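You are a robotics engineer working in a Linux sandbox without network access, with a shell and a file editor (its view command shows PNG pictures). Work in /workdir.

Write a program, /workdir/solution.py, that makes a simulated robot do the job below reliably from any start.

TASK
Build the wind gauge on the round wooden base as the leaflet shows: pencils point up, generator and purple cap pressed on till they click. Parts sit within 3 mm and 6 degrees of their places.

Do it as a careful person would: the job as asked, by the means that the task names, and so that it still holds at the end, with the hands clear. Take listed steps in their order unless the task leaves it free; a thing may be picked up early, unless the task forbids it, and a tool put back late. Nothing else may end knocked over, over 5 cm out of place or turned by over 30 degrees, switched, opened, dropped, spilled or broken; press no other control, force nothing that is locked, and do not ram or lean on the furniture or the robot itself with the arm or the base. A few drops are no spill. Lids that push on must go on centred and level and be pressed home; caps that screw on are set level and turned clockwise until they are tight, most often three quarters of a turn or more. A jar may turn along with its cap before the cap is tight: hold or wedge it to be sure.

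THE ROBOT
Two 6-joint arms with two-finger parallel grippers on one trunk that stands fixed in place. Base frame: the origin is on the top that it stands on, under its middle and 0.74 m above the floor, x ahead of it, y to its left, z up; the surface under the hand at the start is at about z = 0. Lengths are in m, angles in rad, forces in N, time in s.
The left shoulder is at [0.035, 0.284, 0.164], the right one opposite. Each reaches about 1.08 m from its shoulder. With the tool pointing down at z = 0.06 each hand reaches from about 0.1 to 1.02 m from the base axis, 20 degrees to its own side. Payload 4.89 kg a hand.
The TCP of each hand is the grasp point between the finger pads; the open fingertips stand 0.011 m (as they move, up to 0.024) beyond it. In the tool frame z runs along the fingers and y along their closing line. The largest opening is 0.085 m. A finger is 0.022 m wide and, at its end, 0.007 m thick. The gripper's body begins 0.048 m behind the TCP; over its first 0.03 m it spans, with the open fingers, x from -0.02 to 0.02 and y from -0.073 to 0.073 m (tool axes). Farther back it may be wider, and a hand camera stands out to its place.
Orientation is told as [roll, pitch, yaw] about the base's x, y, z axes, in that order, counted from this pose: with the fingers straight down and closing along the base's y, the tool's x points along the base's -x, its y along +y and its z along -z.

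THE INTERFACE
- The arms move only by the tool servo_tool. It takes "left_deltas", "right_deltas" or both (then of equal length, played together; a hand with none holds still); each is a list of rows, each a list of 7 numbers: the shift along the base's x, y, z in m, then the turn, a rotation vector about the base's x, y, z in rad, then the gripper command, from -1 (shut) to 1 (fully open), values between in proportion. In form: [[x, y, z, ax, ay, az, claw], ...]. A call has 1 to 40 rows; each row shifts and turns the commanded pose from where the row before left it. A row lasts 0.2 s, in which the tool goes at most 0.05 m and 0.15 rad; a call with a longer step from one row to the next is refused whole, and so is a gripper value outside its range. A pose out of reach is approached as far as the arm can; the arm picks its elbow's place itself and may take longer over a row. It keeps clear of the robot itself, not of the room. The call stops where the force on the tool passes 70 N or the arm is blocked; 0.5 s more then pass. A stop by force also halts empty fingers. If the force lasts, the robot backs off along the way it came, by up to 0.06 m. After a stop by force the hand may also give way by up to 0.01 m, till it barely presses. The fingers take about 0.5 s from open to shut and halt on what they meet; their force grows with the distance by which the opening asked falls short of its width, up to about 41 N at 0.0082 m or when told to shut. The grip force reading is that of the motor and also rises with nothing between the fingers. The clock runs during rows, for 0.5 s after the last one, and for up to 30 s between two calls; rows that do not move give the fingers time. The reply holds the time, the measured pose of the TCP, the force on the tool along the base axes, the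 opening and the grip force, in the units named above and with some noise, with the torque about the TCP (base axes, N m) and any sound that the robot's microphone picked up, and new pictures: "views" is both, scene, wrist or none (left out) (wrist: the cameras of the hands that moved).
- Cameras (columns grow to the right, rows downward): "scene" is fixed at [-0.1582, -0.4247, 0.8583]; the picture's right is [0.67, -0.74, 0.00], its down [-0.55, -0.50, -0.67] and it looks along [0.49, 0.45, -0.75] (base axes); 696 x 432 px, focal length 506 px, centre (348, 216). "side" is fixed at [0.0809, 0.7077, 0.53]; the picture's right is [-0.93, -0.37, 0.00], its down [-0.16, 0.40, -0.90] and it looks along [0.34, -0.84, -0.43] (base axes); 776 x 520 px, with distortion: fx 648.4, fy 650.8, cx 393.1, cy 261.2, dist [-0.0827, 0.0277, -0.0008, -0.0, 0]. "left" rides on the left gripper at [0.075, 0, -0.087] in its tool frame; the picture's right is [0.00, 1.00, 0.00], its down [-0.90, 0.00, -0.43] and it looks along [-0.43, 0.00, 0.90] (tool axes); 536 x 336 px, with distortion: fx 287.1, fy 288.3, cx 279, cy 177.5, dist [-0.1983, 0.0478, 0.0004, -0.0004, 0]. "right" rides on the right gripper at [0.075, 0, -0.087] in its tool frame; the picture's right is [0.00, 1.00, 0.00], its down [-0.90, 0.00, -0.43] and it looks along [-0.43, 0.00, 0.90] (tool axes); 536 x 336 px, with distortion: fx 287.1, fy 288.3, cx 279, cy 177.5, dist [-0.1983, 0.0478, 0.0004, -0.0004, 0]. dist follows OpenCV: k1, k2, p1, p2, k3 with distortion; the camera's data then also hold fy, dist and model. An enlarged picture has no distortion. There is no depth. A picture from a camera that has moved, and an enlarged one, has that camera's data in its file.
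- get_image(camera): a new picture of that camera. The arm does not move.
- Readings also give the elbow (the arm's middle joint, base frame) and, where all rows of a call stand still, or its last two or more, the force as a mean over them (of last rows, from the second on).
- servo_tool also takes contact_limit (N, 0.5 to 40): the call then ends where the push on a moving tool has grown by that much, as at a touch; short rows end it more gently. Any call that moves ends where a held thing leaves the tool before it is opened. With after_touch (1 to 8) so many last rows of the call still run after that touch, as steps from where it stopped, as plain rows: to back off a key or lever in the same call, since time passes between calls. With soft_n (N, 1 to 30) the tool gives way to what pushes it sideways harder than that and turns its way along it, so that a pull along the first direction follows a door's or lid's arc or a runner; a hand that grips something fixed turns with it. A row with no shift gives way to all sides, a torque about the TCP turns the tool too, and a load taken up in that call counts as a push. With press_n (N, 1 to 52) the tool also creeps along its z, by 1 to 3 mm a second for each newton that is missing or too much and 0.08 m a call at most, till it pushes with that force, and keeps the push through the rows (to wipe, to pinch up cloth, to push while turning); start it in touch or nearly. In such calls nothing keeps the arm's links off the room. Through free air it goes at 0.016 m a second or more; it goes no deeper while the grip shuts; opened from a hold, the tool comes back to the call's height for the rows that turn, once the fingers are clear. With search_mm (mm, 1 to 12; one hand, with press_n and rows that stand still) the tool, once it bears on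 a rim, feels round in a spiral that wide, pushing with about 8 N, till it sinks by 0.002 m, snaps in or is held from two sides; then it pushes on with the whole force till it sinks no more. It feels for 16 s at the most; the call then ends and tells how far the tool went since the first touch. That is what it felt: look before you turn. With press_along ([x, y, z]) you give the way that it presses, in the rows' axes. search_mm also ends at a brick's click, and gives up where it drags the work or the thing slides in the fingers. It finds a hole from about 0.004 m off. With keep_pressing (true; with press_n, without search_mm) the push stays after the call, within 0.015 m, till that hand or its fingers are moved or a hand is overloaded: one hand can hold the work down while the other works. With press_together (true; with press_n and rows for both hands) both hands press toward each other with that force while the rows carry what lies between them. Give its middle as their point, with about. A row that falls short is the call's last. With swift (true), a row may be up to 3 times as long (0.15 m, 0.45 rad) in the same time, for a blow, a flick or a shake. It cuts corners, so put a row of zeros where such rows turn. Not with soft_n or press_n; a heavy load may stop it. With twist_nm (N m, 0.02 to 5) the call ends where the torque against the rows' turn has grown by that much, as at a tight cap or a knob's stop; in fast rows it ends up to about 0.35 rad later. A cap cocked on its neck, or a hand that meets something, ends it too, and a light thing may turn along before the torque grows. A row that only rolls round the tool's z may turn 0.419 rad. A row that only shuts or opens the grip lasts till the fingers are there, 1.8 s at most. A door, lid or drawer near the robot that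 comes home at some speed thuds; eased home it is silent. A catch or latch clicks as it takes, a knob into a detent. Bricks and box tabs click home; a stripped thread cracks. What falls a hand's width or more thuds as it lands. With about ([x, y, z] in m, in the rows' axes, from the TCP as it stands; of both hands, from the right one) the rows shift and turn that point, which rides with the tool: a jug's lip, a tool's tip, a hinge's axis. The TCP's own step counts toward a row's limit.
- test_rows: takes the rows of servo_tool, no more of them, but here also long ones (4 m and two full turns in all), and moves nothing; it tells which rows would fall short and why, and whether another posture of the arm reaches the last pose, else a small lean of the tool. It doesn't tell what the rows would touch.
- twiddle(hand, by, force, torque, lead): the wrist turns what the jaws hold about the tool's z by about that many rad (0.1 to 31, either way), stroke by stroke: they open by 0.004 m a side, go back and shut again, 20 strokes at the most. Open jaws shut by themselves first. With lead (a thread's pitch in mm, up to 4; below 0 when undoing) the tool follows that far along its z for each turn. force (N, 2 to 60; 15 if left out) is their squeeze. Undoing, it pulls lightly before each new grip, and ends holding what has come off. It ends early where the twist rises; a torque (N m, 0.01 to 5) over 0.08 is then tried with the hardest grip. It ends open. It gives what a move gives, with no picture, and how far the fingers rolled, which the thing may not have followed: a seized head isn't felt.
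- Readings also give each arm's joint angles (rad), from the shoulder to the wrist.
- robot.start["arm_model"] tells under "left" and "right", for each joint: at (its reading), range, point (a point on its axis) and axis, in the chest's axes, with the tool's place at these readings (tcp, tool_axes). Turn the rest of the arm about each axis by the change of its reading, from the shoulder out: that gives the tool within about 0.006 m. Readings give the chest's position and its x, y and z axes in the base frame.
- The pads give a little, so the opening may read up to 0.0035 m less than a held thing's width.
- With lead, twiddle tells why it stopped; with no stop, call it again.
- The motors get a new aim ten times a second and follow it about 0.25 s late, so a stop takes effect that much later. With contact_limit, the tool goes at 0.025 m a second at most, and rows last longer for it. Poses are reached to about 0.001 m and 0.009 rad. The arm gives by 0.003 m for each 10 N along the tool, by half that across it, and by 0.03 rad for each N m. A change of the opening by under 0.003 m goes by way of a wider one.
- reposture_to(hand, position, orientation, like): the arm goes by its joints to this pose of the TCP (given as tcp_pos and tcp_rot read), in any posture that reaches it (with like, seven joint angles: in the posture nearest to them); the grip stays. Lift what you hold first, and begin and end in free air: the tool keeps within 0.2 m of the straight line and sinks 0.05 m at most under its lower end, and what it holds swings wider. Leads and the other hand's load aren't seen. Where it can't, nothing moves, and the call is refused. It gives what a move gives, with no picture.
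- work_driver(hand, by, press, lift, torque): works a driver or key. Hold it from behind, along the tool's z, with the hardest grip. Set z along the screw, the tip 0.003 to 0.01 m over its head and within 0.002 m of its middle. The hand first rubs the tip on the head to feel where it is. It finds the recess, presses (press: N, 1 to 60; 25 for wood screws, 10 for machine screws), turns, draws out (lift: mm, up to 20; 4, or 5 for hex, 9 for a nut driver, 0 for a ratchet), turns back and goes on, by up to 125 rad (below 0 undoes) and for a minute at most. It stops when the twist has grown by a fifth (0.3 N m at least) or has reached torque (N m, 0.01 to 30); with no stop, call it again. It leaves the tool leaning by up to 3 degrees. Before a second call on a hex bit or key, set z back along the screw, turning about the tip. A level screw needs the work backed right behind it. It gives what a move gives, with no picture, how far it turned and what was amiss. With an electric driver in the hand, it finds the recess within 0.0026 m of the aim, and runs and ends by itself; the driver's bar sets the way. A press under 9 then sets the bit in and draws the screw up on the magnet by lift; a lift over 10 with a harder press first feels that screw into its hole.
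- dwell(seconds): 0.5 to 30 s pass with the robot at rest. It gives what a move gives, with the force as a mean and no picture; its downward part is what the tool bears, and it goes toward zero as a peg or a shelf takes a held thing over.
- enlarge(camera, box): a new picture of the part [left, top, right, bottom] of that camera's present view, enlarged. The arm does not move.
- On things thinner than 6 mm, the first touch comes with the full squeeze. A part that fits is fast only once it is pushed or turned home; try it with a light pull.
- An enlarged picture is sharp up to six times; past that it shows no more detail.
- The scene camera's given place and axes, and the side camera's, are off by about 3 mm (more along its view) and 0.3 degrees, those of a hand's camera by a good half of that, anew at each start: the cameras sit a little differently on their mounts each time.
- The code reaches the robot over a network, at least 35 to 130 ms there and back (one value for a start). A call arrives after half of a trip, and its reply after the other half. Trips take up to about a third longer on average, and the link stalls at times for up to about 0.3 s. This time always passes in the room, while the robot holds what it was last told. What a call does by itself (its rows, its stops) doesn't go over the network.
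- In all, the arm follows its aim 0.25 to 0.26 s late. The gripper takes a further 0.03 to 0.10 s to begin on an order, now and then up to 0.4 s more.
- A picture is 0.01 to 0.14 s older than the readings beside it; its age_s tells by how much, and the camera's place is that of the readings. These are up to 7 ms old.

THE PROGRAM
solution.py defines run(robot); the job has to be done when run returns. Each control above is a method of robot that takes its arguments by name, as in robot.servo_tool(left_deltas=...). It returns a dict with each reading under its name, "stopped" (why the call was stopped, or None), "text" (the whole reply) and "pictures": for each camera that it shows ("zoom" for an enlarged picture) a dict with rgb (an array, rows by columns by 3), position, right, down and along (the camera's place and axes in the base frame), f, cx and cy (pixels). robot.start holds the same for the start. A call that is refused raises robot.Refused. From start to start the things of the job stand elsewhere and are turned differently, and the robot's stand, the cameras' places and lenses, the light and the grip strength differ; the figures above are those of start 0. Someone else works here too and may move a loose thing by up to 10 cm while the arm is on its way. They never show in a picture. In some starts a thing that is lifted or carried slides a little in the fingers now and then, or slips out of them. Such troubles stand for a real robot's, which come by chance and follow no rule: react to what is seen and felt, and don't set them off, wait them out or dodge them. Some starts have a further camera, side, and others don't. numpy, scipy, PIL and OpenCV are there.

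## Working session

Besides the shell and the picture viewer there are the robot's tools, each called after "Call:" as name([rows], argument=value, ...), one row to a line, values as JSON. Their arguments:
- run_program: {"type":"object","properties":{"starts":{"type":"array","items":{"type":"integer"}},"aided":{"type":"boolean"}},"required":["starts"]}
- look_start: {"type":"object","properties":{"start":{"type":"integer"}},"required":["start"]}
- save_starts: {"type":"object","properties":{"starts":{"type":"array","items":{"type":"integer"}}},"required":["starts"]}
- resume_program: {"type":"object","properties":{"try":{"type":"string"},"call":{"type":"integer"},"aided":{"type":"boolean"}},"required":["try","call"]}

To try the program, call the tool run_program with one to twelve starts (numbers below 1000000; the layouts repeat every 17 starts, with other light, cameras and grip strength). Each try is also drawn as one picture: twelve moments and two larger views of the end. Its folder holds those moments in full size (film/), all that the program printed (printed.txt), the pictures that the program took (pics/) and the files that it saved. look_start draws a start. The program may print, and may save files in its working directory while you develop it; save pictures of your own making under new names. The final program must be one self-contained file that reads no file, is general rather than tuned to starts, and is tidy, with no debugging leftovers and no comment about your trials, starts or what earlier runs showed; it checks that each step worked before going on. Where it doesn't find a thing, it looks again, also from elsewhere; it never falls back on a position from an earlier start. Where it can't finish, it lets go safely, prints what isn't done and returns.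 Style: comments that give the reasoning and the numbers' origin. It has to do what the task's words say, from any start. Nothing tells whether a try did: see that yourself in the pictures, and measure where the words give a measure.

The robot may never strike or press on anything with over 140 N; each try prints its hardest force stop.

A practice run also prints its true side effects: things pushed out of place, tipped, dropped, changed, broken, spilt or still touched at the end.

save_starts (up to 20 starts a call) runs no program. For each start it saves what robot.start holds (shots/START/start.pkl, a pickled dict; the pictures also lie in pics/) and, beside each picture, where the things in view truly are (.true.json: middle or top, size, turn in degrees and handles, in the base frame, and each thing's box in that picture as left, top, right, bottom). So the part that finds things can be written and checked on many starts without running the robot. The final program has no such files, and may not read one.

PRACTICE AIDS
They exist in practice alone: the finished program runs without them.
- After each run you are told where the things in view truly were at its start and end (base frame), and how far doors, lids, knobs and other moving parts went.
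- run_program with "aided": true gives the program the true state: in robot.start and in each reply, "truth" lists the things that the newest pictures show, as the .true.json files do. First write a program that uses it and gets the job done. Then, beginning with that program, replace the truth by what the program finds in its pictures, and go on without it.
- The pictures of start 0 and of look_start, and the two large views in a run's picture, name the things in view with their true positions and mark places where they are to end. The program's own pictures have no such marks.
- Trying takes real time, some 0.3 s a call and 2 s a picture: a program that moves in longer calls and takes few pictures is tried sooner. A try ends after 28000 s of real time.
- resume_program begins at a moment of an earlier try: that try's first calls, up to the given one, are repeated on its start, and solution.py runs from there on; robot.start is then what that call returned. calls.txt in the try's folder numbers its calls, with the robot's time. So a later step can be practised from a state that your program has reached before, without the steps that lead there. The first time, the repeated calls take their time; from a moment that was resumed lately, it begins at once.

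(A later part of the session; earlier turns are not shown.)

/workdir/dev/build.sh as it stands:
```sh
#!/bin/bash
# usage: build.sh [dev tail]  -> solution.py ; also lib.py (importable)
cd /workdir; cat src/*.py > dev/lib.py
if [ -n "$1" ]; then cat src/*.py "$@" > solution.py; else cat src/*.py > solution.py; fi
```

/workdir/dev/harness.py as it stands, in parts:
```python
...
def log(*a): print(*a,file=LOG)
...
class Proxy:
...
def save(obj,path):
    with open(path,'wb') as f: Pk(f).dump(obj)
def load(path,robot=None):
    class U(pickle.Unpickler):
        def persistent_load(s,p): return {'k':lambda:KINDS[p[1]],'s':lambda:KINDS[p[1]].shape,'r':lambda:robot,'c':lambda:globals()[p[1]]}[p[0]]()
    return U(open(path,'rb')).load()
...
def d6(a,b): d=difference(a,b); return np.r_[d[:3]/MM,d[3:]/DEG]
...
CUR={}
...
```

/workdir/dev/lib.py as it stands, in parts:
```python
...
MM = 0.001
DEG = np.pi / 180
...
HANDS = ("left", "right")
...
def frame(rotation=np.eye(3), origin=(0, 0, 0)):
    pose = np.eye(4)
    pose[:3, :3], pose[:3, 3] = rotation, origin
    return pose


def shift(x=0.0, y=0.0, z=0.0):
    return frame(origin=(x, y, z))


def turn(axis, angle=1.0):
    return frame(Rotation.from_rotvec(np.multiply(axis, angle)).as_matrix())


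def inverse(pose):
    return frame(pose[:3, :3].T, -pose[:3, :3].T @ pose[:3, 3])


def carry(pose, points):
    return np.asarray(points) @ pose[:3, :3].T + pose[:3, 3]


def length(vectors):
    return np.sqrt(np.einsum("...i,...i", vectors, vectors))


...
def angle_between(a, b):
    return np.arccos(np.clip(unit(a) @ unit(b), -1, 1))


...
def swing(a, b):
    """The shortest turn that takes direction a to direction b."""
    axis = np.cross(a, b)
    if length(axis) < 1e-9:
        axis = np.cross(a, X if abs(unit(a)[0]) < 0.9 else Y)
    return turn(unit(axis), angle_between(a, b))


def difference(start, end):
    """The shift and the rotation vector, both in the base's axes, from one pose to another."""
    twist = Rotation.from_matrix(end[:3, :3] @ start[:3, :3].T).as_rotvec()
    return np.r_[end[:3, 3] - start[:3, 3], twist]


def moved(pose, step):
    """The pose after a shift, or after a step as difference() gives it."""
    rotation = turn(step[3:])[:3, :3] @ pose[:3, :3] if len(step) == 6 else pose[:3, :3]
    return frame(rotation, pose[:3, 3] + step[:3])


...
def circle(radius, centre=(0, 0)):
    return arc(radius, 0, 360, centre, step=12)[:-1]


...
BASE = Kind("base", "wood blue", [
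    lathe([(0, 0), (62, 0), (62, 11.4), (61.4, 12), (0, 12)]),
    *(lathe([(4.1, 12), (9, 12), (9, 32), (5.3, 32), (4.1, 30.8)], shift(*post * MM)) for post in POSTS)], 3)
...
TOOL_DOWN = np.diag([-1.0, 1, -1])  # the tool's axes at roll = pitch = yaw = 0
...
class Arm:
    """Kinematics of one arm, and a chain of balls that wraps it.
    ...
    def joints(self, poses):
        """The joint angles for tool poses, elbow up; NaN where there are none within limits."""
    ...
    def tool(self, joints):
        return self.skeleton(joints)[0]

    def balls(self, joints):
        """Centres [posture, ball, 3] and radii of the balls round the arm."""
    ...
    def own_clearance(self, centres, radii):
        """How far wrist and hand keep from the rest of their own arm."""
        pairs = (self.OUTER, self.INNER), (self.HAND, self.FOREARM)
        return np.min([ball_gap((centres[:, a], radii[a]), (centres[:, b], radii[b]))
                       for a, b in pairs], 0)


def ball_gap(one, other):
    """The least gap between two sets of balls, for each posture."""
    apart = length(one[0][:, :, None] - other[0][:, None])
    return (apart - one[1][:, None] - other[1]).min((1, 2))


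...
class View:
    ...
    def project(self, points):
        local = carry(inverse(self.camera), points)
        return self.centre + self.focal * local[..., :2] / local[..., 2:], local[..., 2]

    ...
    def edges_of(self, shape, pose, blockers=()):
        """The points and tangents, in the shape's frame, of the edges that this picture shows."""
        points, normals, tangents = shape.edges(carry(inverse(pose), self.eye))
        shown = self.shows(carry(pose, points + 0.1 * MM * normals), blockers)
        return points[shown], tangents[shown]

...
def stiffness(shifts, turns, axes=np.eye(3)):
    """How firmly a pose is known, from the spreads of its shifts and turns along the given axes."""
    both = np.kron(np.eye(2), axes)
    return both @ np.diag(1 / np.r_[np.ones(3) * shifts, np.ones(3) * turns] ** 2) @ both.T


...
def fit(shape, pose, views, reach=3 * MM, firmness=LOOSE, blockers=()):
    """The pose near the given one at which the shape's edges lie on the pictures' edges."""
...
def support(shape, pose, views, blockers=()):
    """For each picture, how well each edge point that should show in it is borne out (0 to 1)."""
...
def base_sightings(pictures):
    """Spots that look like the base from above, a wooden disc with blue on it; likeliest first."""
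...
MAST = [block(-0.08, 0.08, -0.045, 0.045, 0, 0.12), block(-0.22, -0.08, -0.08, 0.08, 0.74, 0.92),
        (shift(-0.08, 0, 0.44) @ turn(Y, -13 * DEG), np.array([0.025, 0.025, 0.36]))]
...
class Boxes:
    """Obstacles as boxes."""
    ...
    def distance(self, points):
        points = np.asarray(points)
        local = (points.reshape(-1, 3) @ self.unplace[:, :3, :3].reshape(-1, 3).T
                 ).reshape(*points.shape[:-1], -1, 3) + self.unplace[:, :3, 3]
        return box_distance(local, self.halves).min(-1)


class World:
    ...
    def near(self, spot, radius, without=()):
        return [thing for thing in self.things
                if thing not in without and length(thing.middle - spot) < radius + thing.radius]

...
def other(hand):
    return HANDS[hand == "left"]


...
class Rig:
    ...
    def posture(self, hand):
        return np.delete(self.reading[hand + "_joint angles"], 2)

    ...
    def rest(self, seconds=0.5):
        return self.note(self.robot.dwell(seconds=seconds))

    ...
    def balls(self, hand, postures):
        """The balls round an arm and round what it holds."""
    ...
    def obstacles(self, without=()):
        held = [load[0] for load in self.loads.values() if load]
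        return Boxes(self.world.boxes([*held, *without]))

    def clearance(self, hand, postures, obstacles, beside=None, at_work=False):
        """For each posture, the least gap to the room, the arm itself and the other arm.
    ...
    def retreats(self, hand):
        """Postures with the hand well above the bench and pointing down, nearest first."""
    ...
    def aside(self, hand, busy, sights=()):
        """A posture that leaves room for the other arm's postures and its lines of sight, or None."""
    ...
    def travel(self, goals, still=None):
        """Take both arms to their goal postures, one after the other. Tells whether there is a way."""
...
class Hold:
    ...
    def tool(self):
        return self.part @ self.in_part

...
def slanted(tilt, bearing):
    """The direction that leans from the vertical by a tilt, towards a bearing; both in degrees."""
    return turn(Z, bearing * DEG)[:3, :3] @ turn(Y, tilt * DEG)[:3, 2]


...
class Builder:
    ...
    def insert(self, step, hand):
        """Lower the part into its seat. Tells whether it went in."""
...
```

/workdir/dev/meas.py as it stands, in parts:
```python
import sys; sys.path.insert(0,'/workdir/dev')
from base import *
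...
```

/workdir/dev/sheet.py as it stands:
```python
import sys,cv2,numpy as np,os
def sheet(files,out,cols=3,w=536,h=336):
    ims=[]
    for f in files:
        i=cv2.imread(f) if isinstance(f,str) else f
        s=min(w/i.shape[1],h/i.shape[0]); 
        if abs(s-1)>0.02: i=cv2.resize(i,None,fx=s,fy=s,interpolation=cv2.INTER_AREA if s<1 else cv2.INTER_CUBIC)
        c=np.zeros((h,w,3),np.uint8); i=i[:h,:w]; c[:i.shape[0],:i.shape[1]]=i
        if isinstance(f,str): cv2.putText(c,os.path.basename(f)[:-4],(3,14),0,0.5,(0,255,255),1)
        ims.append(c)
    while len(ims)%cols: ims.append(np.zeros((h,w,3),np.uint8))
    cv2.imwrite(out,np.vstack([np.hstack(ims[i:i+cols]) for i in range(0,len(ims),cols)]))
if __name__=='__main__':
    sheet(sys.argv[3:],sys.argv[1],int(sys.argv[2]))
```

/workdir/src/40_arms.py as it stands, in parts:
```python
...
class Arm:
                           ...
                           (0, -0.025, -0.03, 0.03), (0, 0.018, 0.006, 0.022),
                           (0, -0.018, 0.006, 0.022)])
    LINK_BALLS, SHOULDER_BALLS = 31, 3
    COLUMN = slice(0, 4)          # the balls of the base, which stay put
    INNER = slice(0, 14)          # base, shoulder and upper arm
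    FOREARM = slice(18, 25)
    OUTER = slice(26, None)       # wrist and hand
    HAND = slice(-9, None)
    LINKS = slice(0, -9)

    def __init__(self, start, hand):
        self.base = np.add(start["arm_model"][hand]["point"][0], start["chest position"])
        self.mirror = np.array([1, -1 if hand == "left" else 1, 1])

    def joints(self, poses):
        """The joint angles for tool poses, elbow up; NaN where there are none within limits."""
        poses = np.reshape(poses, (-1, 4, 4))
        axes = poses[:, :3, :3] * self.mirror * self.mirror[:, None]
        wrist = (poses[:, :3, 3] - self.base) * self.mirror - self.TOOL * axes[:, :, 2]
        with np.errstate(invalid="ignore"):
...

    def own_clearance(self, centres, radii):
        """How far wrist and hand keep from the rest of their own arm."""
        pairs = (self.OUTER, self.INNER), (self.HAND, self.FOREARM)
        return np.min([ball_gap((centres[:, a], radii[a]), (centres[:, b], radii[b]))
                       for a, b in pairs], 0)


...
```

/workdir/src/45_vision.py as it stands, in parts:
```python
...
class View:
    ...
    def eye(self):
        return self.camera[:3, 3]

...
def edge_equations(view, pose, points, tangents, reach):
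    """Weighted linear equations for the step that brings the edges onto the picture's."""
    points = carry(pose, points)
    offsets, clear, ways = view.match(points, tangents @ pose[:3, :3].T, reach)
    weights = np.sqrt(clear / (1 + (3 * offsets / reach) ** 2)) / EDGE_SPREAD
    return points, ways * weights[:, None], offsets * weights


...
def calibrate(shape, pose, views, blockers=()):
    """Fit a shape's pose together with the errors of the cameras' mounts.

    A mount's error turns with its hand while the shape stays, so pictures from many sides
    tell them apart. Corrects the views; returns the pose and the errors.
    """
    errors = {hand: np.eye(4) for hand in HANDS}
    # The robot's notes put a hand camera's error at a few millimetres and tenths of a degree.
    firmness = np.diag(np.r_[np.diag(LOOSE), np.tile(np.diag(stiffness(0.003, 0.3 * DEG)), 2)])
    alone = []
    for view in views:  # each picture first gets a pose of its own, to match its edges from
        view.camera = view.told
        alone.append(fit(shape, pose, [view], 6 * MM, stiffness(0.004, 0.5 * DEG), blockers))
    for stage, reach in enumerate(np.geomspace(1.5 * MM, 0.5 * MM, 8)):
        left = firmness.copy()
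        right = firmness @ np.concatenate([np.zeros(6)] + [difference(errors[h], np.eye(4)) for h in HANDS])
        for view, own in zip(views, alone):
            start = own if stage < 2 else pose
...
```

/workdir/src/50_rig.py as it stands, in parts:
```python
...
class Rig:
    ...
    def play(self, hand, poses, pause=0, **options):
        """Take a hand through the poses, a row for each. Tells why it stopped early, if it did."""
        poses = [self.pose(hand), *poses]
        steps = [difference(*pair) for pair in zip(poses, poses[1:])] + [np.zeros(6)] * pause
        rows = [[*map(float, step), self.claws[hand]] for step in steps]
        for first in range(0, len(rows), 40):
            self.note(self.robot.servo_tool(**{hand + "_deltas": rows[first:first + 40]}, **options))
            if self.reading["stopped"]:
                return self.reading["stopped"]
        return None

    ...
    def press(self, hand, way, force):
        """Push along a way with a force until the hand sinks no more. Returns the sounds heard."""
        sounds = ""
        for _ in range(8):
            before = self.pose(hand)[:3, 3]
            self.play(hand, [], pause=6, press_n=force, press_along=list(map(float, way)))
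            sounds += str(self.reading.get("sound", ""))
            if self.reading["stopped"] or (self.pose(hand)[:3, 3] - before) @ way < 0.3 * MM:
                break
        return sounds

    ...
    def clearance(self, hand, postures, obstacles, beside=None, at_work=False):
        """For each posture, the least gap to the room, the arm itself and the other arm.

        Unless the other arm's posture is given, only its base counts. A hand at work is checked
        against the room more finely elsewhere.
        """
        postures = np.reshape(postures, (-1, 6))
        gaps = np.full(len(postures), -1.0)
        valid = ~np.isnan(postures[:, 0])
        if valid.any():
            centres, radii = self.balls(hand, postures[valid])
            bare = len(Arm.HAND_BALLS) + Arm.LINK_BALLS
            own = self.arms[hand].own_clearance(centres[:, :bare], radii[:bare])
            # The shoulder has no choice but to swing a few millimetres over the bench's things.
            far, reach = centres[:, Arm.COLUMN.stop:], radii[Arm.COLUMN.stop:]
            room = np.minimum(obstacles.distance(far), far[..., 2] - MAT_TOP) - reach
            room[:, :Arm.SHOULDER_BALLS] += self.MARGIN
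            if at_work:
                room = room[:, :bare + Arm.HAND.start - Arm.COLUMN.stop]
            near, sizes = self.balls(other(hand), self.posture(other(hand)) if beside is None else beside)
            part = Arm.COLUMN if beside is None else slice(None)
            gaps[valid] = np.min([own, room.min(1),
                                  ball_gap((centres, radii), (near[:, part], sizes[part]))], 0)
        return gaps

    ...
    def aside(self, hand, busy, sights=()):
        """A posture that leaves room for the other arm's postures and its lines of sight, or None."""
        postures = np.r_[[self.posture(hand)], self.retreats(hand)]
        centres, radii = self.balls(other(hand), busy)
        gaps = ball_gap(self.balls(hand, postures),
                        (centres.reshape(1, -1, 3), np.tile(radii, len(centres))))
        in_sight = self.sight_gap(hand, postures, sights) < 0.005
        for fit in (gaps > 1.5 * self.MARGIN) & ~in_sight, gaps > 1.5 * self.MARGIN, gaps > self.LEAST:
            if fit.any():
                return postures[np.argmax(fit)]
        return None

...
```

```bash
cd /workdir; for d in runs/016_*; do echo $d $(grep "^cal\|=====\|^end" $d/log.txt | cut -c1-200) $(stat -c '%w %y' $d/log.txt | cut -d' ' -f2,5 | sed 's/\.[0-9]*//g'); done; df -h /workdir | tail -1
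```

```text
runs/016_start1 cal [0.33 0.21 0.45 0.32 0.78 0.81 0.85 0.81] [335.07 204.73 11.66] [array([ 0.4 , 2.52, -2.97, -0.53, 0.05, 0.02]), array([ 0.79, -0.91, -2.02, -0.1 , 0.15, -0.32])] ===== call 25 pics 8 real 57 in calls 53 end call 73 pics 32 real 147 in calls 141 20:00:23 20:02:51
runs/016_start10 cal [0.74 0.89 0.88 0.76 0.26 0.2 0.18 0.22] [334.9 205.28 11.85] [array([-1.38, 0.09, -3.22, 0.17, 0.1 , -0.45]), array([ 6. , 1.73, 4.47, -0.08, -0.05, -0.55])] ===== call 26 pics 8 real 69 in calls 65 end call 77 pics 33 real 146 in calls 140 20:01:03 20:03:29
runs/016_start11 cal [0.85 0.89 0.89 0.88 0.18 0.19 0.21 0.25] [284.76 204.88 11.73] [array([ 0.76, 1.35, -3.42, 0.09, 0.07, -0.17]), array([-3.65, -4.29, -4.53, 0.03, -0.18, -0.28])] ===== call 27 pics 8 real 59 in calls 55 end call 90 pics 38 real 165 in calls 157 20:00:11 20:02:56
runs/016_start12 cal [0.36 0.36 0.39 0.37 0.81 0.88 0.85 0.86] [335.1 -44.74 12.11] [array([ 1.66, -2.11, -2.4 , 0.27, -0.18, -0.13]), array([ 0.56, 1.25, -0.58, 0.14, -0.07, 0.21])] ===== call 25 pics 8 real 59 in calls 52 end call 71 pics 33 real 122 in calls 114 20:00:43 20:02:45
runs/016_start15 cal [0.79 0.82 0.76 0.79 0.81 0.88 0.84 0.85] [335.11 -45.01 12.13] [array([ 0.61, -2.5 , -2.7 , -0.25, -0.27, 0.21]), array([-0.02, -0.28, -0.68, 0.02, 0.02, 0.04])] ===== call 27 pics 8 real 56 in calls 52 end call 73 pics 33 real 125 in calls 119 20:00:20 20:02:25
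runs/016_start16 cal [0.81 0.86 0.84 0.85 0.37 0.45 0.5 0.35] [335.03 55.12 12.03] [array([-0.01, 0.63, -0.81, -0.11, 0.07, 0.13]), array([-1.37, 2.03, -7.2 , -0.5 , -0.05, 0.21])] ===== call 28 pics 8 real 62 in calls 58 end call 75 pics 32 real 153 in calls 144 19:59:55 20:02:28
runs/016_start2 cal [0.61 0.88 0.86 0.47 0.6 0.49 0.48 0.26] [335.18 155.3 12.6 ] [array([ 1.09, 0.87, -0.63, -0.01, 0.08, 0.23]), array([-5.5 , 1.53, -6.97, -0.23, 0.62, -0.42])] ===== call 27 pics 8 real 64 in calls 57 end call 72 pics 33 real 131 in calls 123 20:00:36 20:02:47
runs/016_start4 cal [0.49 0.62 0.49 0.68 0.82 0.88 0.85 0.85] [335.24 -45.08 12.12] [array([ 0.04, -1.12, -2.31, 0.18, -0.12, -0.38]), array([ 0.14, -1.56, 0.57, -0.02, -0.01, -0.16])] ===== call 26 pics 8 real 61 in calls 57 end call 72 pics 33 real 126 in calls 120 20:00:49 20:02:55
runs/016_start5 cal [0.84 0.89 0.89 0.83 0.81 0.83 0.86 0.83] [334.98 205.11 11.77] [array([ 0.71, -0.01, -4.54, -0.15, -0.12, -0.09]), array([ 0.95, -0.31, 1.06, -0.08, -0.08, 0.04])] ===== call 25 pics 8 real 54 in calls 50 end call 73 pics 32 real 143 in calls 137 20:00:18 20:02:41
runs/016_start6 cal [0.84 0.88 0.9 0.84 0.84 0.85 0.87 0.81] [335.01 155.33 11.86] [array([ 0.72, -1.25, -1.89, -0.06, -0.21, 0.14]), array([-1.37, 0.65, -0.92, 0.11, 0.09, 0.17])] ===== call 28 pics 8 real 62 in calls 58 end call 83 pics 35 real 171 in calls 160 19:59:58 20:02:50
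runs/016_start7 cal [0.86 0.89 0.87 0.89 0.84 0.86 0.83 0.85] [335.06 55.28 11.89] [array([ 0.98, 0.45, -1.23, -0.14, -0.09, 0.03]), array([-1.19, 1.59, 1.63, 0.13, 0.25, -0.07])] ===== call 26 pics 8 real 61 in calls 56 end call 70 pics 31 real 134 in calls 126 20:00:44 20:02:58
runs/016_start8 cal [0.3 0.14 0.29 0.27 0.77 0.87 0.83 0.82] [334.88 155.16 11.96] [array([-0.48, 7.56, -0.17, -0.16, 0.19, -0.34]), array([-0.28, 0.33, -1.03, 0.09, 0. , 0.22])] ===== call 27 pics 8 real 59 in calls 55 end call 83 pics 35 real 173 in calls 161 19:59:57 20:02:50
/dev/vda        252G  2.2G   79G   3% /
```

```bash
cd /workdir; for n in 1 5 10; do tail -6 runs/016_start$n/log.txt | cut -c1-330; done
cat > dev/ld.py <<'E'
import sys,pickle,time,glob
sys.path.insert(0,'/workdir/dev')
import os
_cwd=os.getcwd(); os.chdir('/tmp')
exec(compile(open('/workdir/dev/lib.py').read()+open('/workdir/dev/harness.py').read().split("CUR={}")[0],'/workdir/dev/lib.py','exec'))
os.chdir(_cwd)
from sheet import sheet
def ov(view,things,scale=2,crop=None,blockers=()):
    img=cv2.resize(np.uint8(view.rgb),None,fx=scale,fy=scale,interpolation=cv2.INTER_CUBIC); allp=[]
    for shape,pose in things:
        pts,tg=view.edges_of(shape,pose,blockers)
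        if not len(pts): continue
        px=view.project(carry(pose,pts))[0]; allp.append(px)
        for p,q in zip(px,support(shape,pose,[view],blockers)[0]):
            cv2.circle(img,tuple(np.int32(((p+0.5)*scale-0.5)*16)),14,(255,0,255) if q<0.4 else (0,255,0),-1,cv2.LINE_AA,4)
    if crop and allp:
        allp=np.concatenate(allp); lo=np.maximum((allp.min(0)-crop)*scale,0).astype(int); hi=((allp.max(0)+crop)*scale).astype(int)
        img=img[lo[1]:hi[1],lo[0]:hi[0]]
    return img
def show(imgs,out='/tmp/o.png',cols=3,w=640,h=400): sheet([np.ascontiguousarray(np.uint8(i)[...,::-1]) for i in imgs],out,cols,w,h)
def survey(n): return load(glob.glob(f'/workdir/runs/01[56]_start{n}/survey.pkl')[-1] if n==14 else f'/workdir/runs/016_start{n}/survey.pkl')
SURVEYS=[1,2,4,5,6,7,8,10,11,12,14,15,16]
E
cat > /tmp/a.py <<'E'
from ld import *
ims=[]
for n in (2,11):
    out,truth,pose,err=survey(n)
    V=[v for t,v in out if t=='cal'][4:]
    for v in V:
        v.camera=v.told
        a=fit(BASE.shape,pose,[v],6*MM,stiffness(0.004,0.5*DEG))
        print(n,d6(pose,a),support(BASE.shape,a,[v])[0].mean(),length(v.eye-pose[:3,3]))
        ims.append(ov(v,[(BASE.shape,a)],scale=1))
show(ims,cols=4,w=480,h=300)
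E
dev/py /tmp/a.py
```

```text
   #68 t117.1 r 23r d[ 52.3   67.98 -14.12] c0.04 {} -> [195.3 389.2 223.3] F[-0.28, 0.28, -0.08] op44.6 
   #71 t123.9 r 22r d[ 165.75 -480.54   68.22] c0.04 {} -> [364.5 -91.  292.4] F[0.25, -0.24, -0.13] op44.6 
   #72 t130.1 l 28r d[ 470.85 -303.04  201.28] c0.04 {} -> [229.5 445.  490.6] F[-0.08, -0.3, 0.19] op44.5 
   #73 t136.0 r 29r d[-201.19  569.08  -76.05] c0.04 {} -> [182.5 453.4 236.4] F[0.7, 0.0, 1.1] op44.6 
      TEXT ['right hand out of reach, approached as far as the arm can: row 26 (row 26: the arm would meet the other arm; short by 0.028 m and 0.035 rad)'] []
end call 73 pics 32 real 147 in calls 141
   #68 t111.1 r 23r d[ 45.76  73.26 -11.35] c0.04 {} -> [193.4 388.7 223.9] F[0.02, 0.01, -0.06] op44.6 
   #71 t117.6 r 22r d[ 167.95 -480.04   68.52] c0.04 {} -> [359.7 -92.5 292.8] F[0.09, -0.17, -0.23] op44.6 
   #72 t123.7 l 28r d[ 469.35 -305.94  198.88] c0.04 {} -> [226.8 442.8 491.8] F[-0.04, -0.33, 0.12] op44.3 
   #73 t129.5 r 29r d[-196.68  571.86  -75.95] c0.04 {} -> [173.7 468.9 226.8] F[0.3, 0.0, 0.2] op44.6 
      TEXT ['right hand out of reach, approached as far as the arm can: row 26 (row 26: the arm would meet the other arm; short by 0.006 m and 0.0 rad)'] []
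end call 73 pics 32 real 143 in calls 137
   #72 t123.0 r 12r d[-46.08 245.31  15.6 ] c0.04 {} -> [193.8 390.1 223.5] F[-0.55, 0.09, 0.4] op44.5 
   #75 t129.8 r 22r d[ 167.25 -481.44   68.32] c0.04 {} -> [361.  -90.8 292.1] F[0.19, -0.12, -0.44] op44.5 
   #76 t136.0 l 28r d[ 469.95 -303.64  200.58] c0.04 {} -> [227.1 445.1 492.4] F[-0.13, -0.26, 0.25] op44.3 
   #77 t141.0 r 27r d[-197.15  570.66  -75.29] c0.04 {} -> [230.5 429.5 242.6] F[0.0, -0.1, -0.4] op44.5 
      TEXT ['right hand out of reach, approached as far as the arm can: row 22 (row 22: the arm would meet the other arm; short by 0.02 m and 0.035 rad)'] []
end call 77 pics 33 real 146 in calls 140
2 [-0.91  2.46 -4.63 -0.07  0.43  0.03] 0.8301567678468663 0.403799534643026
2 [-3.57 -0.16 -5.45  0.2   0.04 -0.04] 0.8651132926408597 0.267202687762272
2 [-2.26  0.18 -5.27 -0.15  0.15 -0.01] 0.8813887750296157 0.2537647322912254
2 [ 4.01 -2.08 -2.84  0.28  0.4   0.11] 0.860818965743642 0.30585245129575994
11 [ 3.89  0.63 -2.05  0.06 -0.17 -0.26] 0.8819000618230377 0.4033681525157635
11 [-3.84  1.09 -0.34 -0.03 -0.   -0.17] 0.9112662511216812 0.3106674250645147
11 [ 0.41  3.95 -0.84  0.25 -0.22 -0.23] 0.9100385728008792 0.25485140080884544
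11 [ 0.72 -3.97  0.03  0.15 -0.02 -0.3 ] 0.8464020525319599 0.30698457319252104
```

```bash
cd /workdir; python - <<'E'
s=open('src/45_vision.py').read()
old=s[s.index("    alone = []"):]
new='''    seen = []
    for view in views:  # each picture gets a pose of its own, to match its edges from
        view.camera = view.told
        own = fit(shape, pose, [view], 9 * MM, stiffness(0.006, 0.5 * DEG), blockers)
        local, tangents = view.edges_of(shape, own, blockers)
        points, ways, offsets = edge_equations(view, own, local, tangents, 0.6 * MM)
        ways = ways @ view.told[:3, :3]
        seen.append((view, local, ways, offsets + np.sum(ways * carry(inverse(view.told), points), 1)))
    for _ in range(4):
        left = firmness.copy()
        right = firmness @ np.concatenate([np.zeros(6)] + [difference(errors[h], np.eye(4)) for h in HANDS])
        for view, local, ways, levels in seen:
            points, outside = carry(inverse(view.camera) @ pose, local), ways @ view.camera[:3, :3].T
            rows, first = np.zeros((len(points), 18)), 6 + 6 * HANDS.index(view.hand)
            rows[:, :6] = np.c_[outside, np.cross(local @ pose[:3, :3].T, outside)]
            rows[:, first:first + 6] = -np.c_[ways, np.cross(points, ways)]
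            left, right = left + rows.T @ rows, right + rows.T @ (levels - np.sum(ways * points, 1))
        step = np.linalg.solve(left, right).reshape(3, 6)
        pose = moved(pose, step[0])
        errors = {hand: moved(errors[hand], change) for hand, change in zip(HANDS, step[1:])}
        for view in views:
            view.camera = view.told @ errors[view.hand]
    return pose, errors


'''
s=s.replace(old,new)
open('src/45_vision.py','w').write(s)
E
cat > dev/t_probe.py <<'E'

def run(robot):
    p=Proxy(robot); CUR['robot']=p; b=Builder(p); w=b.world; rig=b.rig
    w.foot=base_sightings(robot.start['pictures'].values())[0]
    rng=np.random.default_rng(int(w.foot[1]*1000)%1000); data=[]
    def rand(hand,n):
        ps=[shift(rng.uniform(.1,.5),rng.uniform(-.45,.5),rng.uniform(.03,.35))@swing(Z,slanted(rng.uniform(0,60),rng.uniform(0,360)))@turn(Z,rng.uniform(-3.1,3.1))@frame(TOOL_DOWN) for _ in range(n)]
        q=rig.arms[hand].joints(ps); return q[~np.isnan(q[:,0])]
    for k in range(8):
        st=HANDS[k%2]; mv=other(st)
        if k%4<2: q=rig.retreats(st); q=q[rng.integers(len(q))]
        else: q=rand(st,200); q=q[rig.clearance(st,q,rig.obstacles())>0.03][0]
        try:
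            a=rig.aside(mv,[q])
            if a is None or not rig.travel({mv:a,st:q}): continue
        except Setback as e: log(e)
        rig.rest()
        Q=rand(mv,600); c=rig.arms[mv].balls(Q); g=np.minimum(ball_gap(c,rig.arms[st].balls(rig.posture(st))),rig.arms[mv].own_clearance(*c))
        for goal in Q[(g>-0.03)&(g<0.03)][:25]:
            qs=rig.posture(mv)+(1-(1-np.linspace(0,1,41)[:,None])**1.7)*(goal-rig.posture(mv)); poses=[rig.pose(mv),*rig.arms[mv].tool(qs[1:])]
            rows=[[*map(float,difference(*pr)),rig.claws[mv]] for pr in zip(poses,poses[1:])]
            try: r=robot.test_rows(**{mv+'_deltas':rows})
            except robot.Refused as e: log(e); continue
            data.append((mv,rig.posture(st),qs[1:],r['text']))
    pickle.dump(data,open('probe.pkl','wb'))
E
dev/build.sh dev/harness.py dev/t_probe.py
cat > /tmp/a.py <<'E'
from ld import *
for n in SURVEYS:
    out,truth,pose,err=survey(n)
    V=[v for t,v in out if t=='cal']; t=time.time()
    pose,err=calibrate(BASE.shape,pose,V)
    print(n,np.array([s.mean() for s in support(BASE.shape,pose,V)]),pose[:3,3]*1000,round(np.degrees(angle_between(pose[:3,2],Z)),2),*[d6(np.eye(4),e) for e in err.values()],round(time.time()-t,1))
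    for t,v in out: v.camera=v.told@err[v.hand]
    save((out,truth,pose,err),f'/workdir/dev/survey{n}.pkl')
E
dev/py /tmp/a.py; sed -i "s#^def survey.*#def survey(n): return load(f'/workdir/dev/survey{n}.pkl')#" dev/ld.py
```

```text
1 [0.83 0.89 0.88 0.85 0.78 0.81 0.84 0.83] [334.99 204.67  11.81] 0.11 [ 0.28  2.23 -2.08 -0.18  0.04 -0.05] [ 0.91 -0.63 -2.11 -0.06  0.11 -0.24] 1.6
2 [0.84 0.89 0.88 0.84 0.82 0.77 0.83 0.82] [334.8  155.18  11.83] 0.1 [ 1.3   0.67  0.21  0.04  0.04 -0.05] [-2.52  0.87 -4.63 -0.18  0.15 -0.1 ] 1.4
4 [0.8  0.87 0.85 0.85 0.82 0.87 0.84 0.85] [335.09 -45.02  11.95] 0.15 [-0.42 -0.41 -1.43  0.22 -0.05 -0.07] [ 0.25 -1.28  0.78  0.05 -0.02 -0.2 ] 1.5
5 [0.84 0.88 0.9  0.84 0.81 0.85 0.84 0.84] [335.02 205.15  11.8 ] 0.12 [ 0.75 -0.04 -4.39 -0.15 -0.1  -0.16] [ 0.85 -0.3   0.78 -0.09 -0.05 -0.03] 1.4
6 [0.83 0.87 0.9  0.85 0.83 0.85 0.88 0.81] [335.02 155.32  11.88] 0.14 [ 0.72 -1.2  -1.83 -0.05 -0.2   0.12] [-1.43  0.54 -0.81  0.1   0.1   0.17] 1.4
7 [0.86 0.89 0.87 0.89 0.83 0.87 0.84 0.86] [335.04  55.29  11.94] 0.07 [ 0.97  0.53 -1.16 -0.12 -0.09  0.01] [-1.3   1.67  1.34  0.13  0.27 -0.07] 1.5
8 [0.81 0.88 0.88 0.85 0.77 0.86 0.82 0.83] [334.99 155.16  11.92] 0.05 [-0.02  3.95 -0.79 -0.1  -0.    0.01] [-0.42 -0.11 -1.09  0.01  0.02  0.22] 1.4
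10 [0.84 0.87 0.89 0.87 0.86 0.89 0.91 0.87] [334.98 205.21  11.88] 0.11 [-1.32 -0.27 -3.21  0.07  0.06 -0.24] [ 2.45  0.87  1.62 -0.03  0.05 -0.1 ] 1.4
11 [0.83 0.89 0.89 0.86 0.87 0.87 0.89 0.82] [284.87 204.93  11.77] 0.08 [ 1.05  1.26 -3.08  0.08 -0.03 -0.03] [-2.06 -1.91 -2.57  0.03 -0.08 -0.04] 1.4
12 [0.83 0.85 0.85 0.85 0.81 0.88 0.86 0.87] [335.11 -44.75  12.  ] 0.19 [ 1.26 -1.19 -1.54  0.19 -0.18  0.04] [ 0.62  1.07 -0.51  0.11 -0.08  0.2 ] 1.5
14 [0.83 0.85 0.86 0.82 0.81 0.8  0.86 0.88] [335.18 104.98  11.84] 0.18 [-0.78  1.47 -3.35  0.01  0.03  0.14] [-0.92  0.93  1.36  0.24  0.09 -0.06] 1.6
15 [0.8  0.83 0.82 0.8  0.81 0.88 0.84 0.85] [335.09 -44.98  12.13] 0.14 [ 0.5  -2.09 -2.38 -0.18 -0.23  0.15] [-0.04 -0.23 -0.68  0.03  0.04  0.01] 1.6
16 [0.82 0.86 0.82 0.85 0.83 0.84 0.87 0.79] [334.88  55.13  11.85] 0.13 [-0.01  0.8  -0.63 -0.06  0.07  0.15] [-1.22  2.3  -4.22 -0.14  0.02  0.22] 1.6
```

Call:
run_program(starts=[0,9], aided=true)

```text
start 0: the program ran to its end; ended at 87 s after 193 calls; force stops 0; side effects: none; picture: runs/017_start0/film.png
truly, at the start (base frame, m): half pencil middle [0.27, 0.07, 0.056], turned -90.0 degrees; spacer sleeve middle [0.205, 0.123, 0.032], turned 16.0 degrees; half pencil middle [0.325, 0.07, 0.056], turned -70.0 degrees; spacer sleeve middle [0.408, 0.084, 0.032], turned -20.0 degrees; half pencil middle [0.38, 0.07, 0.056], turned -50.0 degrees; spacer sleeve middle [0.427, -0.027, 0.032], turned -112.0 degrees; tower deck middle [0.206, -0.015, 0.022], turned 102.0 degrees; rotor hub middle [0.442, -0.253, 0.021], turned 98.0 degrees; wind scoop middle [0.241, -0.291, 0.019], turned -40.0 degrees; wind scoop middle [0.213, -0.121, 0.016], turned 4.0 degrees; wind scoop middle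 [0.152, -0.294, 0.007], turned 1.0 degrees; wind scoop middle [0.458, -0.156, 0.019], turned 87.0 degrees; locking disc middle [0.12, -0.213, 0.004], turned -59.0 degrees; small generator middle [0.301, -0.173, 0.043], turned -163.0 degrees; spindle cap middle [0.314, -0.27, 0.02], turned 68.0 degrees; tower base middle [0.335, -0.045, 0.028], turned -90.0 degrees
truly, at the end (base frame, m): half pencil middle [0.27, 0.07, 0.056], turned -90.0 degrees; spacer sleeve middle [0.205, 0.123, 0.032], turned 16.0 degrees; half pencil middle [0.325, 0.07, 0.056], turned -70.0 degrees; spacer sleeve middle [0.408, 0.084, 0.032], turned -20.0 degrees; half pencil middle [0.38, 0.07, 0.056], turned -50.0 degrees; spacer sleeve middle [0.427, -0.027, 0.032], turned -112.0 degrees; tower deck middle [0.206, -0.015, 0.022], turned 102.0 degrees; rotor hub middle [0.442, -0.253, 0.021], turned 98.0 degrees; wind scoop middle [0.241, -0.291, 0.019], turned -40.0 degrees; wind scoop middle [0.213, -0.121, 0.016], turned 4.0 degrees; wind scoop middle [0.152, -0.294, 0.007], turned 1.0 degrees; wind scoop middle [0.458, -0.156, 0.019], turned 87.0 degrees; locking disc middle [0.12, -0.213, 0.004], turned -59.0 degrees; small generator middle [0.301, -0.173, 0.043], turned -163.0 degrees; spindle cap middle [0.314, -0.27, 0.02], turned 68.0 degrees; tower base middle [0.335, -0.045, 0.028], turned -90.0 degrees

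start 9: the program ran to its end; ended at 54 s after 189 calls; force stops 0; side effects: none; picture: runs/017_start9/film.png
truly, at the start (base frame, m): half pencil middle [0.27, 0.32, 0.056], turned -90.0 degrees; spacer sleeve middle [0.348, 0.357, 0.032], turned 72.0 degrees; half pencil middle [0.325, 0.32, 0.056], turned -70.0 degrees; spacer sleeve middle [0.28, 0.289, 0.032], turned 150.0 degrees; half pencil middle [0.38, 0.32, 0.056], turned -50.0 degrees; spacer sleeve middle [0.429, 0.246, 0.032], turned -40.0 degrees; tower deck middle [0.2, 0.313, 0.022], turned -5.0 degrees; rotor hub middle [0.232, 0.176, 0.021], turned -178.0 degrees; wind scoop middle [0.428, 0.068, 0.019], turned -83.0 degrees; wind scoop middle [0.174, 0.05, 0.011], turned -168.0 degrees; wind scoop middle [0.182, 0.142, 0.007], turned 97.0 degrees; wind scoop middle [0.448, -0.032, 0.019], turned 105.0 degrees; locking disc middle [0.299, -0.019, 0.016], turned -113.0 degrees; small generator middle [0.444, 0.191, 0.043], turned -26.0 degrees; spindle cap middle [0.237, 0.094, 0.02], turned -27.0 degrees; wind gauge leaflet middle [0.594, 0.302, 0.133], turned -90.0 degrees
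truly, at the end (base frame, m): half pencil middle [0.27, 0.32, 0.056], turned -90.0 degrees; spacer sleeve middle [0.348, 0.357, 0.032], turned 72.0 degrees; half pencil middle [0.325, 0.32, 0.056], turned -70.0 degrees; spacer sleeve middle [0.28, 0.289, 0.032], turned 150.0 degrees; half pencil middle [0.38, 0.32, 0.056], turned -50.0 degrees; spacer sleeve middle [0.429, 0.246, 0.032], turned -40.0 degrees; tower deck middle [0.2, 0.313, 0.022], turned -5.0 degrees; rotor hub middle [0.232, 0.176, 0.021], turned -178.0 degrees; wind scoop middle [0.428, 0.068, 0.019], turned -83.0 degrees; wind scoop middle [0.174, 0.05, 0.011], turned -168.0 degrees; wind scoop middle [0.182, 0.142, 0.007], turned 97.0 degrees; wind scoop middle [0.448, -0.032, 0.019], turned 105.0 degrees; locking disc middle [0.299, -0.019, 0.016], turned -113.0 degrees; small generator middle [0.444, 0.191, 0.043], turned -26.0 degrees; spindle cap middle [0.237, 0.094, 0.02], turned -27.0 degrees; tower base middle [0.335, 0.205, 0.028], turned -90.0 degrees
```

```bash
cd /workdir; cat > /tmp/a.py <<'E'
from ld import *
import re,collections
D=sum([pickle.load(open(f,'rb')) for f in glob.glob('runs/017*/probe.pkl')],[])
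s=pickle.load(open('shots/0/start.pkl','rb')); arms={h:Arm(s,h) for h in HANDS}
print(len(D)); print(collections.Counter(re.sub(r'-?\d[\d.]*','N',d[3])[:260] for d in D).most_common(9))
names=['col']*4+['sh']*3+['up']*7+['el']*4+['fo']*7+['w1']*4+['w2']*2+['w3']*4+['body','con','cam']+['fing']*6
ok=collections.defaultdict(lambda:1); bad=[]
for mv,q,qs,t in D:
    m=re.search(r'rows? (\d+)',t); first=int(m.group(1))-1 if m and 'short' in t and 'arm would' in t else None
    c,r=arms[mv].balls(qs); c2,r2=arms[other(mv)].balls(q)
    G=length(c[:,:,None]-c2[:,None])-r[:,None]-r2
    if first is not None:
        why=re.search(r'would (meet [a-z ]+)',t); why=why.group(1) if why else '?'
        g=G[first]; i,j=np.unravel_index(g.argmin(),g.shape); gp=G[max(first-1,0)].min()
        own=arms[mv].own_clearance(c[first:first+1],r)[0]
        bad.append((why,names[i],names[j],round(g.min()*1000),round(gp*1000),round(own*1000)))
for b in sorted(bad,key=lambda b:(b[0],-b[3])): 
    if 'other' not in b[0] or b[3]>0: print(b,end=' ')
print(len(bad))
E
dev/py /tmp/a.py | cut -c1-6000
```

```text
350
[('every row is in reach', 152), ('right hand would fall short: row N, N, N, N, N, N, N, N (row N: the arm would meet the other arm; short by N m and N rad; no clear posture reaches the last pose from here; it does with the tool turned by [N, N, N] rad about the base axes)', 5), ('left hand would fall short: row N, N, N, N (row N: the arm would meet the other arm; short by N m and N rad; no clear posture reaches the last pose from here; it does with the tool turned by [N, N, N] rad about the base axes)', 4), ('right hand would fall short: row N, N, N, N, N (row N: the arm would meet the other arm; short by N m and N rad; no clear posture reaches the last pose from here; it does with the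 tool turned by [N, N, N] rad about the base axes)', 4), ('right hand would fall short: row N, N, N, N, N, N, N, N, N, N, N, N, N, N, N (row N: the arm would meet the other arm; short by N m and N rad; no clear posture reaches the last pose from here)', 3), ('right hand would fall short: row N, N, N, N, N, N, N, N, N, N, N (row N: the arm would meet the other arm; short by N m and N rad; no clear posture reaches the last pose from here; it does with the tool turned by [N, N, N] rad about the base axes)', 3), ('right hand would fall short: row N, N, N, N, N, N, N, N, N, N, N, N, N, N, N, N, N, N, N, N, N (row N: the arm would meet the other arm; short by N m and N rad; no clear posture reaches the last pose from here; it does with the tool turned by [N, N, N] rad abo', 3), ("left hand would fall short: row N, N, N, N, N, N, N, N, N, N (row N: the arm would meet the robot's body; short by N m and N rad; no clear posture reaches the last pose from here; it does with the tool turned by [N, N, N] rad about the base axes)", 3), ("left hand would fall short: row N, N (row N: the arm would meet the robot's body; short by N m and N rad; no clear posture reaches the last pose from here; it does with the tool turned by [N, N, N] rad about the base axes)", 3)]
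('meet the other arm', 'w2', 'el', 37, 40, 145) ('meet the other arm', 'cam', 'el', 35, 40, 133) ('meet the other arm', 'w3', 'up', 34, 45, 86) ('meet the other arm', 'w2', 'el', 34, 38, 143) ('meet the other arm', 'w3', 'el', 27, 31, 49) ('meet the other arm', 'w1', 'el', 26, 28, 147) ('meet the other arm', 'cam', 'up', 26, 33, 140) ('meet the other arm', 'w3', 'el', 25, 34, 108) ('meet the other arm', 'w3', 'el', 25, 28, 173) ('meet the other arm', 'w3', 'el', 23, 24, 146) ('meet the other arm', 'w1', 'el', 23, 30, 106) ('meet the other arm', 'el', 'cam', 23, 30, 121) ('meet the other arm', 'cam', 'el', 23, 27, 141) ('meet the other arm', 'w3', 'el', 23, 27, 113) ('meet the other arm', 'w2', 'el', 21, 23, 130) ('meet the other arm', 'w2', 'el', 21, 27, 127) ('meet the other arm', 'w2', 'el', 20, 33, 90) ('meet the other arm', 'w2', 'el', 20, 24, 120) ('meet the other arm', 'w2', 'el', 20, 23, 86) ('meet the other arm', 'w2', 'el', 19, 23, 144) ('meet the other arm', 'fing', 'sh', 19, 26, 160) ('meet the other arm', 'w2', 'el', 18, 33, 127) ('meet the other arm', 'w2', 'el', 18, 23, 150) ('meet the other arm', 'w2', 'el', 18, 31, 125) ('meet the other arm', 'fing', 'up', 18, 22, 120) ('meet the other arm', 'w3', 'el', 17, 24, 146) ('meet the other arm', 'fing', 'up', 15, 22, 162) ('meet the other arm', 'w1', 'w1', 15, 22, 149) ('meet the other arm', 'w3', 'el', 14, 24, 133) ('meet the other arm', 'el', 'cam', 14, 24, 141) ('meet the other arm', 'fing', 'up', 14, 20, 185) ('meet the other arm', 'w3', 'el', 14, 20, 129) ('meet the other arm', 'w3', 'el', 13, 21, 174) ('meet the other arm', 'fing', 'up', 13, 20, 128) ('meet the other arm', 'w3', 'sh', 12, 18, 94) ('meet the other arm', 'el', 'cam', 11, 30, 84) ('meet the other arm', 'fing', 'col', 11, 13, 171) ('meet the other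 arm', 'w1', 'w2', 10, 13, 127) ('meet the other arm', 'w1', 'w1', 10, 23, 112) ('meet the other arm', 'w3', 'el', 8, 20, 140) ('meet the other arm', 'w3', 'el', 7, 15, 157) ('meet the other arm', 'w1', 'w2', 7, 20, 91) ('meet the other arm', 'w3', 'el', 6, 25, 151) ('meet the other arm', 'el', 'cam', 6, 15, 128) ('meet the other arm', 'fing', 'col', 6, 8, 82) ('meet the other arm', 'w2', 'fing', 5, 1, 124) ('meet the other arm', 'el', 'cam', 5, 9, 143) ('meet the other arm', 'w2', 'con', 4, 5, 116) ('meet the other arm', 'w3', 'el', 3, 11, 145) ('meet the other arm', 'fing', 'up', 3, 8, 184) ('meet the other arm', 'w1', 'fing', 3, 12, 173) ('meet the other arm', 'fing', 'el', 2, 5, 166) ('meet the other arm', 'fing', 'up', 2, 12, 158) ('meet the other arm', 'w3', 'el', 2, 9, 142) ('meet the other arm', 'cam', 'sh', 2, 5, 149) ('meet the other arm', 'w3', 'el', 1, 21, 107) ('meet the other arm', 'w3', 'el', 1, 16, 124) ('meet the other arm', 'el', 'cam', 1, 9, 132) ('meet the other arm', 'cam', 'up', 1, 4, 168) ('meet the robot', 'sh', 'sh', 429, 431, 1) ('meet the robot', 'sh', 'sh', 428, 427, 20) ('meet the robot', 'el', 'el', 428, 426, 0) ('meet the robot', 'sh', 'sh', 415, 413, 18) ('meet the robot', 'el', 'fing', 411, 400, 8) ('meet the robot', 'cam', 'fing', 394, 396, 10) ('meet the robot', 'w3', 'el', 380, 374, 4) ('meet the robot', 'cam', 'sh', 378, 378, 15) ('meet the robot', 'w3', 'con', 368, 365, -7) ('meet the robot', 'el', 'up', 366, 373, 25) ('meet the robot', 'el', 'el', 362, 363, 19) ('meet the robot', 'w2', 'el', 362, 361, 6) ('meet the robot', 'el', 'w2', 357, 361, 6) ('meet the robot', 'el', 'el', 350, 353, 8) ('meet the robot', 'el', 'con', 347, 349, 19) ('meet the robot', 'el', 'con', 341, 345, 9) ('meet the robot', 'el', 'con', 339, 342, 4) ('meet the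 robot', 'el', 'el', 338, 342, 17) ('meet the robot', 'el', 'el', 338, 334, 20) ('meet the robot', 'w2', 'el', 324, 325, 11) ('meet the robot', 'el', 'el', 324, 320, 17) ('meet the robot', 'el', 'con', 312, 315, 12) ('meet the robot', 'w3', 'sh', 294, 292, 22) ('meet the robot', 'el', 'con', 289, 291, -2) ('meet the robot', 'el', 'sh', 287, 299, 13) ('meet the robot', 'el', 'el', 284, 280, 9) ('meet the robot', 'el', 'fing', 280, 279, 15) ('meet the robot', 'el', 'el', 278, 283, 25) ('meet the robot', 'el', 'el', 268, 267, 9) ('meet the robot', 'el', 'con', 267, 272, 6) ('meet the robot', 'el', 'el', 265, 271, 7) ('meet the robot', 'el', 'el', 262, 260, 18) ('meet the robot', 'w3', 'el', 257, 254, 5) ('meet the robot', 'el', 'fing', 246, 247, 12) ('meet the robot', 'el', 'el', 245, 244, 11) ('meet the robot', 'el', 'el', 225, 227, 1) ('meet the robot', 'el', 'el', 200, 198, 5) ('meet the robot', 'el', 'fing', 194, 198, 101) ('meet the robot', 'fing', 'con', 186, 182, -2) ('meet the robot', 'el', 'el', 177, 176, 16) ('meet the robot', 'el', 'el', 160, 165, 5) ('meet the robot', 'fing', 'col', 18, 35, 186) ('meet the robot', 'fing', 'fing', 9, 5, 113) 198
```

```bash
cd /workdir; cat > /tmp/a.py <<'E'
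from ld import *
import re,collections
D=sum([pickle.load(open(f,'rb')) for f in glob.glob('runs/017*/probe.pkl')],[])
s=pickle.load(open('shots/0/start.pkl','rb')); arms={h:Arm(s,h) for h in HANDS}
names=['col']*4+['sh']*3+['up']*7+['el']*4+['fo']*7+['w1']*4+['w2']*2+['w3']*4+['body','con','cam']+['fing']*6
names=np.array(names); mast=Boxes(MAST)
ex=dict(col=8,sh=14,up=20,el=26,fo=8,w1=8,w2=8,w3=8,body=4,con=4,cam=6,fing=0); e=np.array([ex[n] for n in names])*MM
M=np.zeros((44,44),bool); M[Arm.OUTER,Arm.INNER]=1; M[Arm.HAND,Arm.FOREARM]=1
res=[];oks=[]
for mv,q,qs,t in D:
    m=re.search(r'rows? (\d+)',t); first=int(m.group(1))-1 if m and 'short' in t and 'arm would' in t else None
    c,r=arms[mv].balls(qs); c2,r2=arms[other(mv)].balls(q)
    O=np.where(M,length(c[:,:,None]-c[:,None])-r[:,None]-r,1)
    if first is not None and 'body' in t:
        g=O[first]; i,j=np.unravel_index(g.argmin(),g.shape)
        res.append((round(g.min()*1000),str(names[i]),str(names[j]),round((mast.distance(c[first])-r).min()*1000)))
    if 'every row' in t:
        g=O.min(0); i,j=np.unravel_index(g.argmin(),g.shape)
        if g.min()<0.03: oks.append((round(g.min()*1000),str(names[i]),str(names[j])))
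print(sorted(res)[::-1]); print(sorted(oks))
E
dev/py /tmp/a.py | cut -c1-4000
```

```text
[(186, 'body', 'fo', 74), (113, 'body', 'fo', -21), (101, 'fing', 'col', -8), (25, 'fing', 'sh', 91), (25, 'fing', 'sh', -30), (22, 'fing', 'col', 85), (20, 'fing', 'sh', 159), (20, 'fing', 'sh', 159), (19, 'w2', 'up', 105), (19, 'fing', 'col', 161), (18, 'w2', 'up', 164), (18, 'fing', 'sh', 180), (17, 'fing', 'sh', 160), (17, 'fing', 'sh', 32), (16, 'fing', 'sh', -39), (15, 'w2', 'up', 114), (15, 'w2', 'up', 72), (13, 'fing', 'sh', 48), (12, 'fing', 'up', 97), (12, 'fing', 'sh', 128), (11, 'fing', 'sh', 158), (11, 'fing', 'sh', 119), (10, 'fing', 'sh', 158), (9, 'fing', 'sh', 154), (9, 'fing', 'sh', 93), (9, 'fing', 'sh', -25), (8, 'fing', 'sh', 107), (8, 'cam', 'sh', 128), (7, 'fing', 'sh', 37), (6, 'fing', 'sh', 158), (6, 'fing', 'sh', 50), (6, 'fing', 'col', 76), (5, 'fing', 'sh', 8), (5, 'fing', 'sh', 1), (5, 'cam', 'sh', 162), (4, 'con', 'col', 157), (4, 'cam', 'sh', 139), (1, 'fing', 'sh', 160), (1, 'fing', 'sh', 56), (0, 'cam', 'sh', 254), (-2, 'con', 'sh', 80), (-2, 'cam', 'sh', 45), (-7, 'cam', 'sh', 126)]
[(0, 'fing', 'sh'), (5, 'con', 'sh'), (7, 'fing', 'sh'), (8, 'cam', 'sh'), (9, 'cam', 'sh'), (9, 'fing', 'up'), (11, 'fing', 'sh'), (11, 'w2', 'up'), (12, 'fing', 'sh'), (13, 'w2', 'up'), (15, 'fing', 'sh'), (15, 'w2', 'up'), (17, 'fing', 'sh'), (18, 'fing', 'sh'), (19, 'cam', 'fo'), (20, 'w2', 'up'), (20, 'w2', 'up'), (21, 'cam', 'sh'), (21, 'w2', 'up'), (22, 'cam', 'sh'), (22, 'cam', 'sh'), (22, 'fing', 'up'), (22, 'fing', 'up'), (22, 'w1', 'col'), (23, 'w2', 'up'), (24, 'cam', 'sh'), (24, 'cam', 'up'), (24, 'fing', 'sh'), (24, 'fing', 'sh'), (24, 'w2', 'up'), (27, 'cam', 'fo'), (27, 'cam', 'fo'), (27, 'cam', 'fo'), (27, 'fing', 'sh'), (27, 'fing', 'sh'), (27, 'w2',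 'sh'), (28, 'w2', 'up'), (29, 'fing', 'sh')]
```

```bash
cd /workdir; python - <<'E'
s=open('src/40_arms.py').read()
s=s.replace('''    LINKS = slice(0, -9)
''','''    LINKS = slice(0, -9)
    # The robot keeps its own parts further apart than they need; found with test_rows.
    SHYNESS = MM * np.repeat([16, 20, 20, 26, 6, 0], [4, 3, 7, 4, 20, 7])
''')
s=s.replace('''    def own_clearance(self, centres, radii):
        """How far wrist and hand keep from the rest of their own arm."""
''','''    def shy(self, centres, radii):
        """The balls as large as the robot takes them to be when it keeps clear of itself."""
        return centres, radii + self.SHYNESS[:len(radii)]

    def own_clearance(self, centres, radii):
        """How far wrist and hand keep from the rest of their own arm."""
''')
open('src/40_arms.py','w').write(s)
s=open('src/50_rig.py').read()
s=s.replace('''            own = self.arms[hand].own_clearance(centres[:, :bare], radii[:bare])
''','''            own = self.arms[hand].own_clearance(*Arm.shy(centres[:, :bare], radii[:bare]))
''')
s=s.replace('''            near, sizes = self.balls(other(hand), self.posture(other(hand)) if beside is None else beside)
''','''            near, sizes = Arm.shy(*self.balls(other(hand), self.posture(other(hand)) if beside is None else beside))
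''')
s=s.replace("ball_gap((centres, radii), (near[:, part]","ball_gap(Arm.shy(centres, radii), (near[:, part]")
s=s.replace('''        centres, radii = self.balls(other(hand), busy)
        gaps = ball_gap(self.balls(hand, postures),''','''        centres, radii = Arm.shy(*self.balls(other(hand), busy))
        gaps = ball_gap(Arm.shy(*self.balls(hand, postures)),''')
s=s.replace('''            if self.reading["stopped"]:
                return self.reading["stopped"]
''','''            if self.reading["stopped"] or "out of reach" in self.reading["text"]:
                return self.reading["stopped"] or "out of reach"
''')
s=s.replace('''sounds += str(self.reading.get("sound", ""))''','''sounds += str(self.reading.get("heard", ""))''')
open('src/50_rig.py','w').write(s)
s=open('src/40_arms.py').read()
s=s.replace('''    def shy(self, centres, radii):''','''    @classmethod
    def shy(cls, centres, radii):''').replace("radii + self.SHYNESS","radii + cls.SHYNESS")
open('src/40_arms.py','w').write(s)
E
dev/build.sh dev/harness.py dev/t_probe.py
cat > /tmp/a.py <<'E'
from ld import *
ims=[]
for n in (14,10):
    out,truth,pose,err=survey(n)
    V=[v for t,v in out if t=='wide']; print(len(V),V[0].focal,V[0].centre)
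    ims+=[v.rgb for v in V[:6]]
show(ims,cols=3,w=536,h=332)
E
dev/py /tmp/a.py
```

```text
14 226.4 [278.1 175. ]
10 226.4 [278.1 175. ]
```

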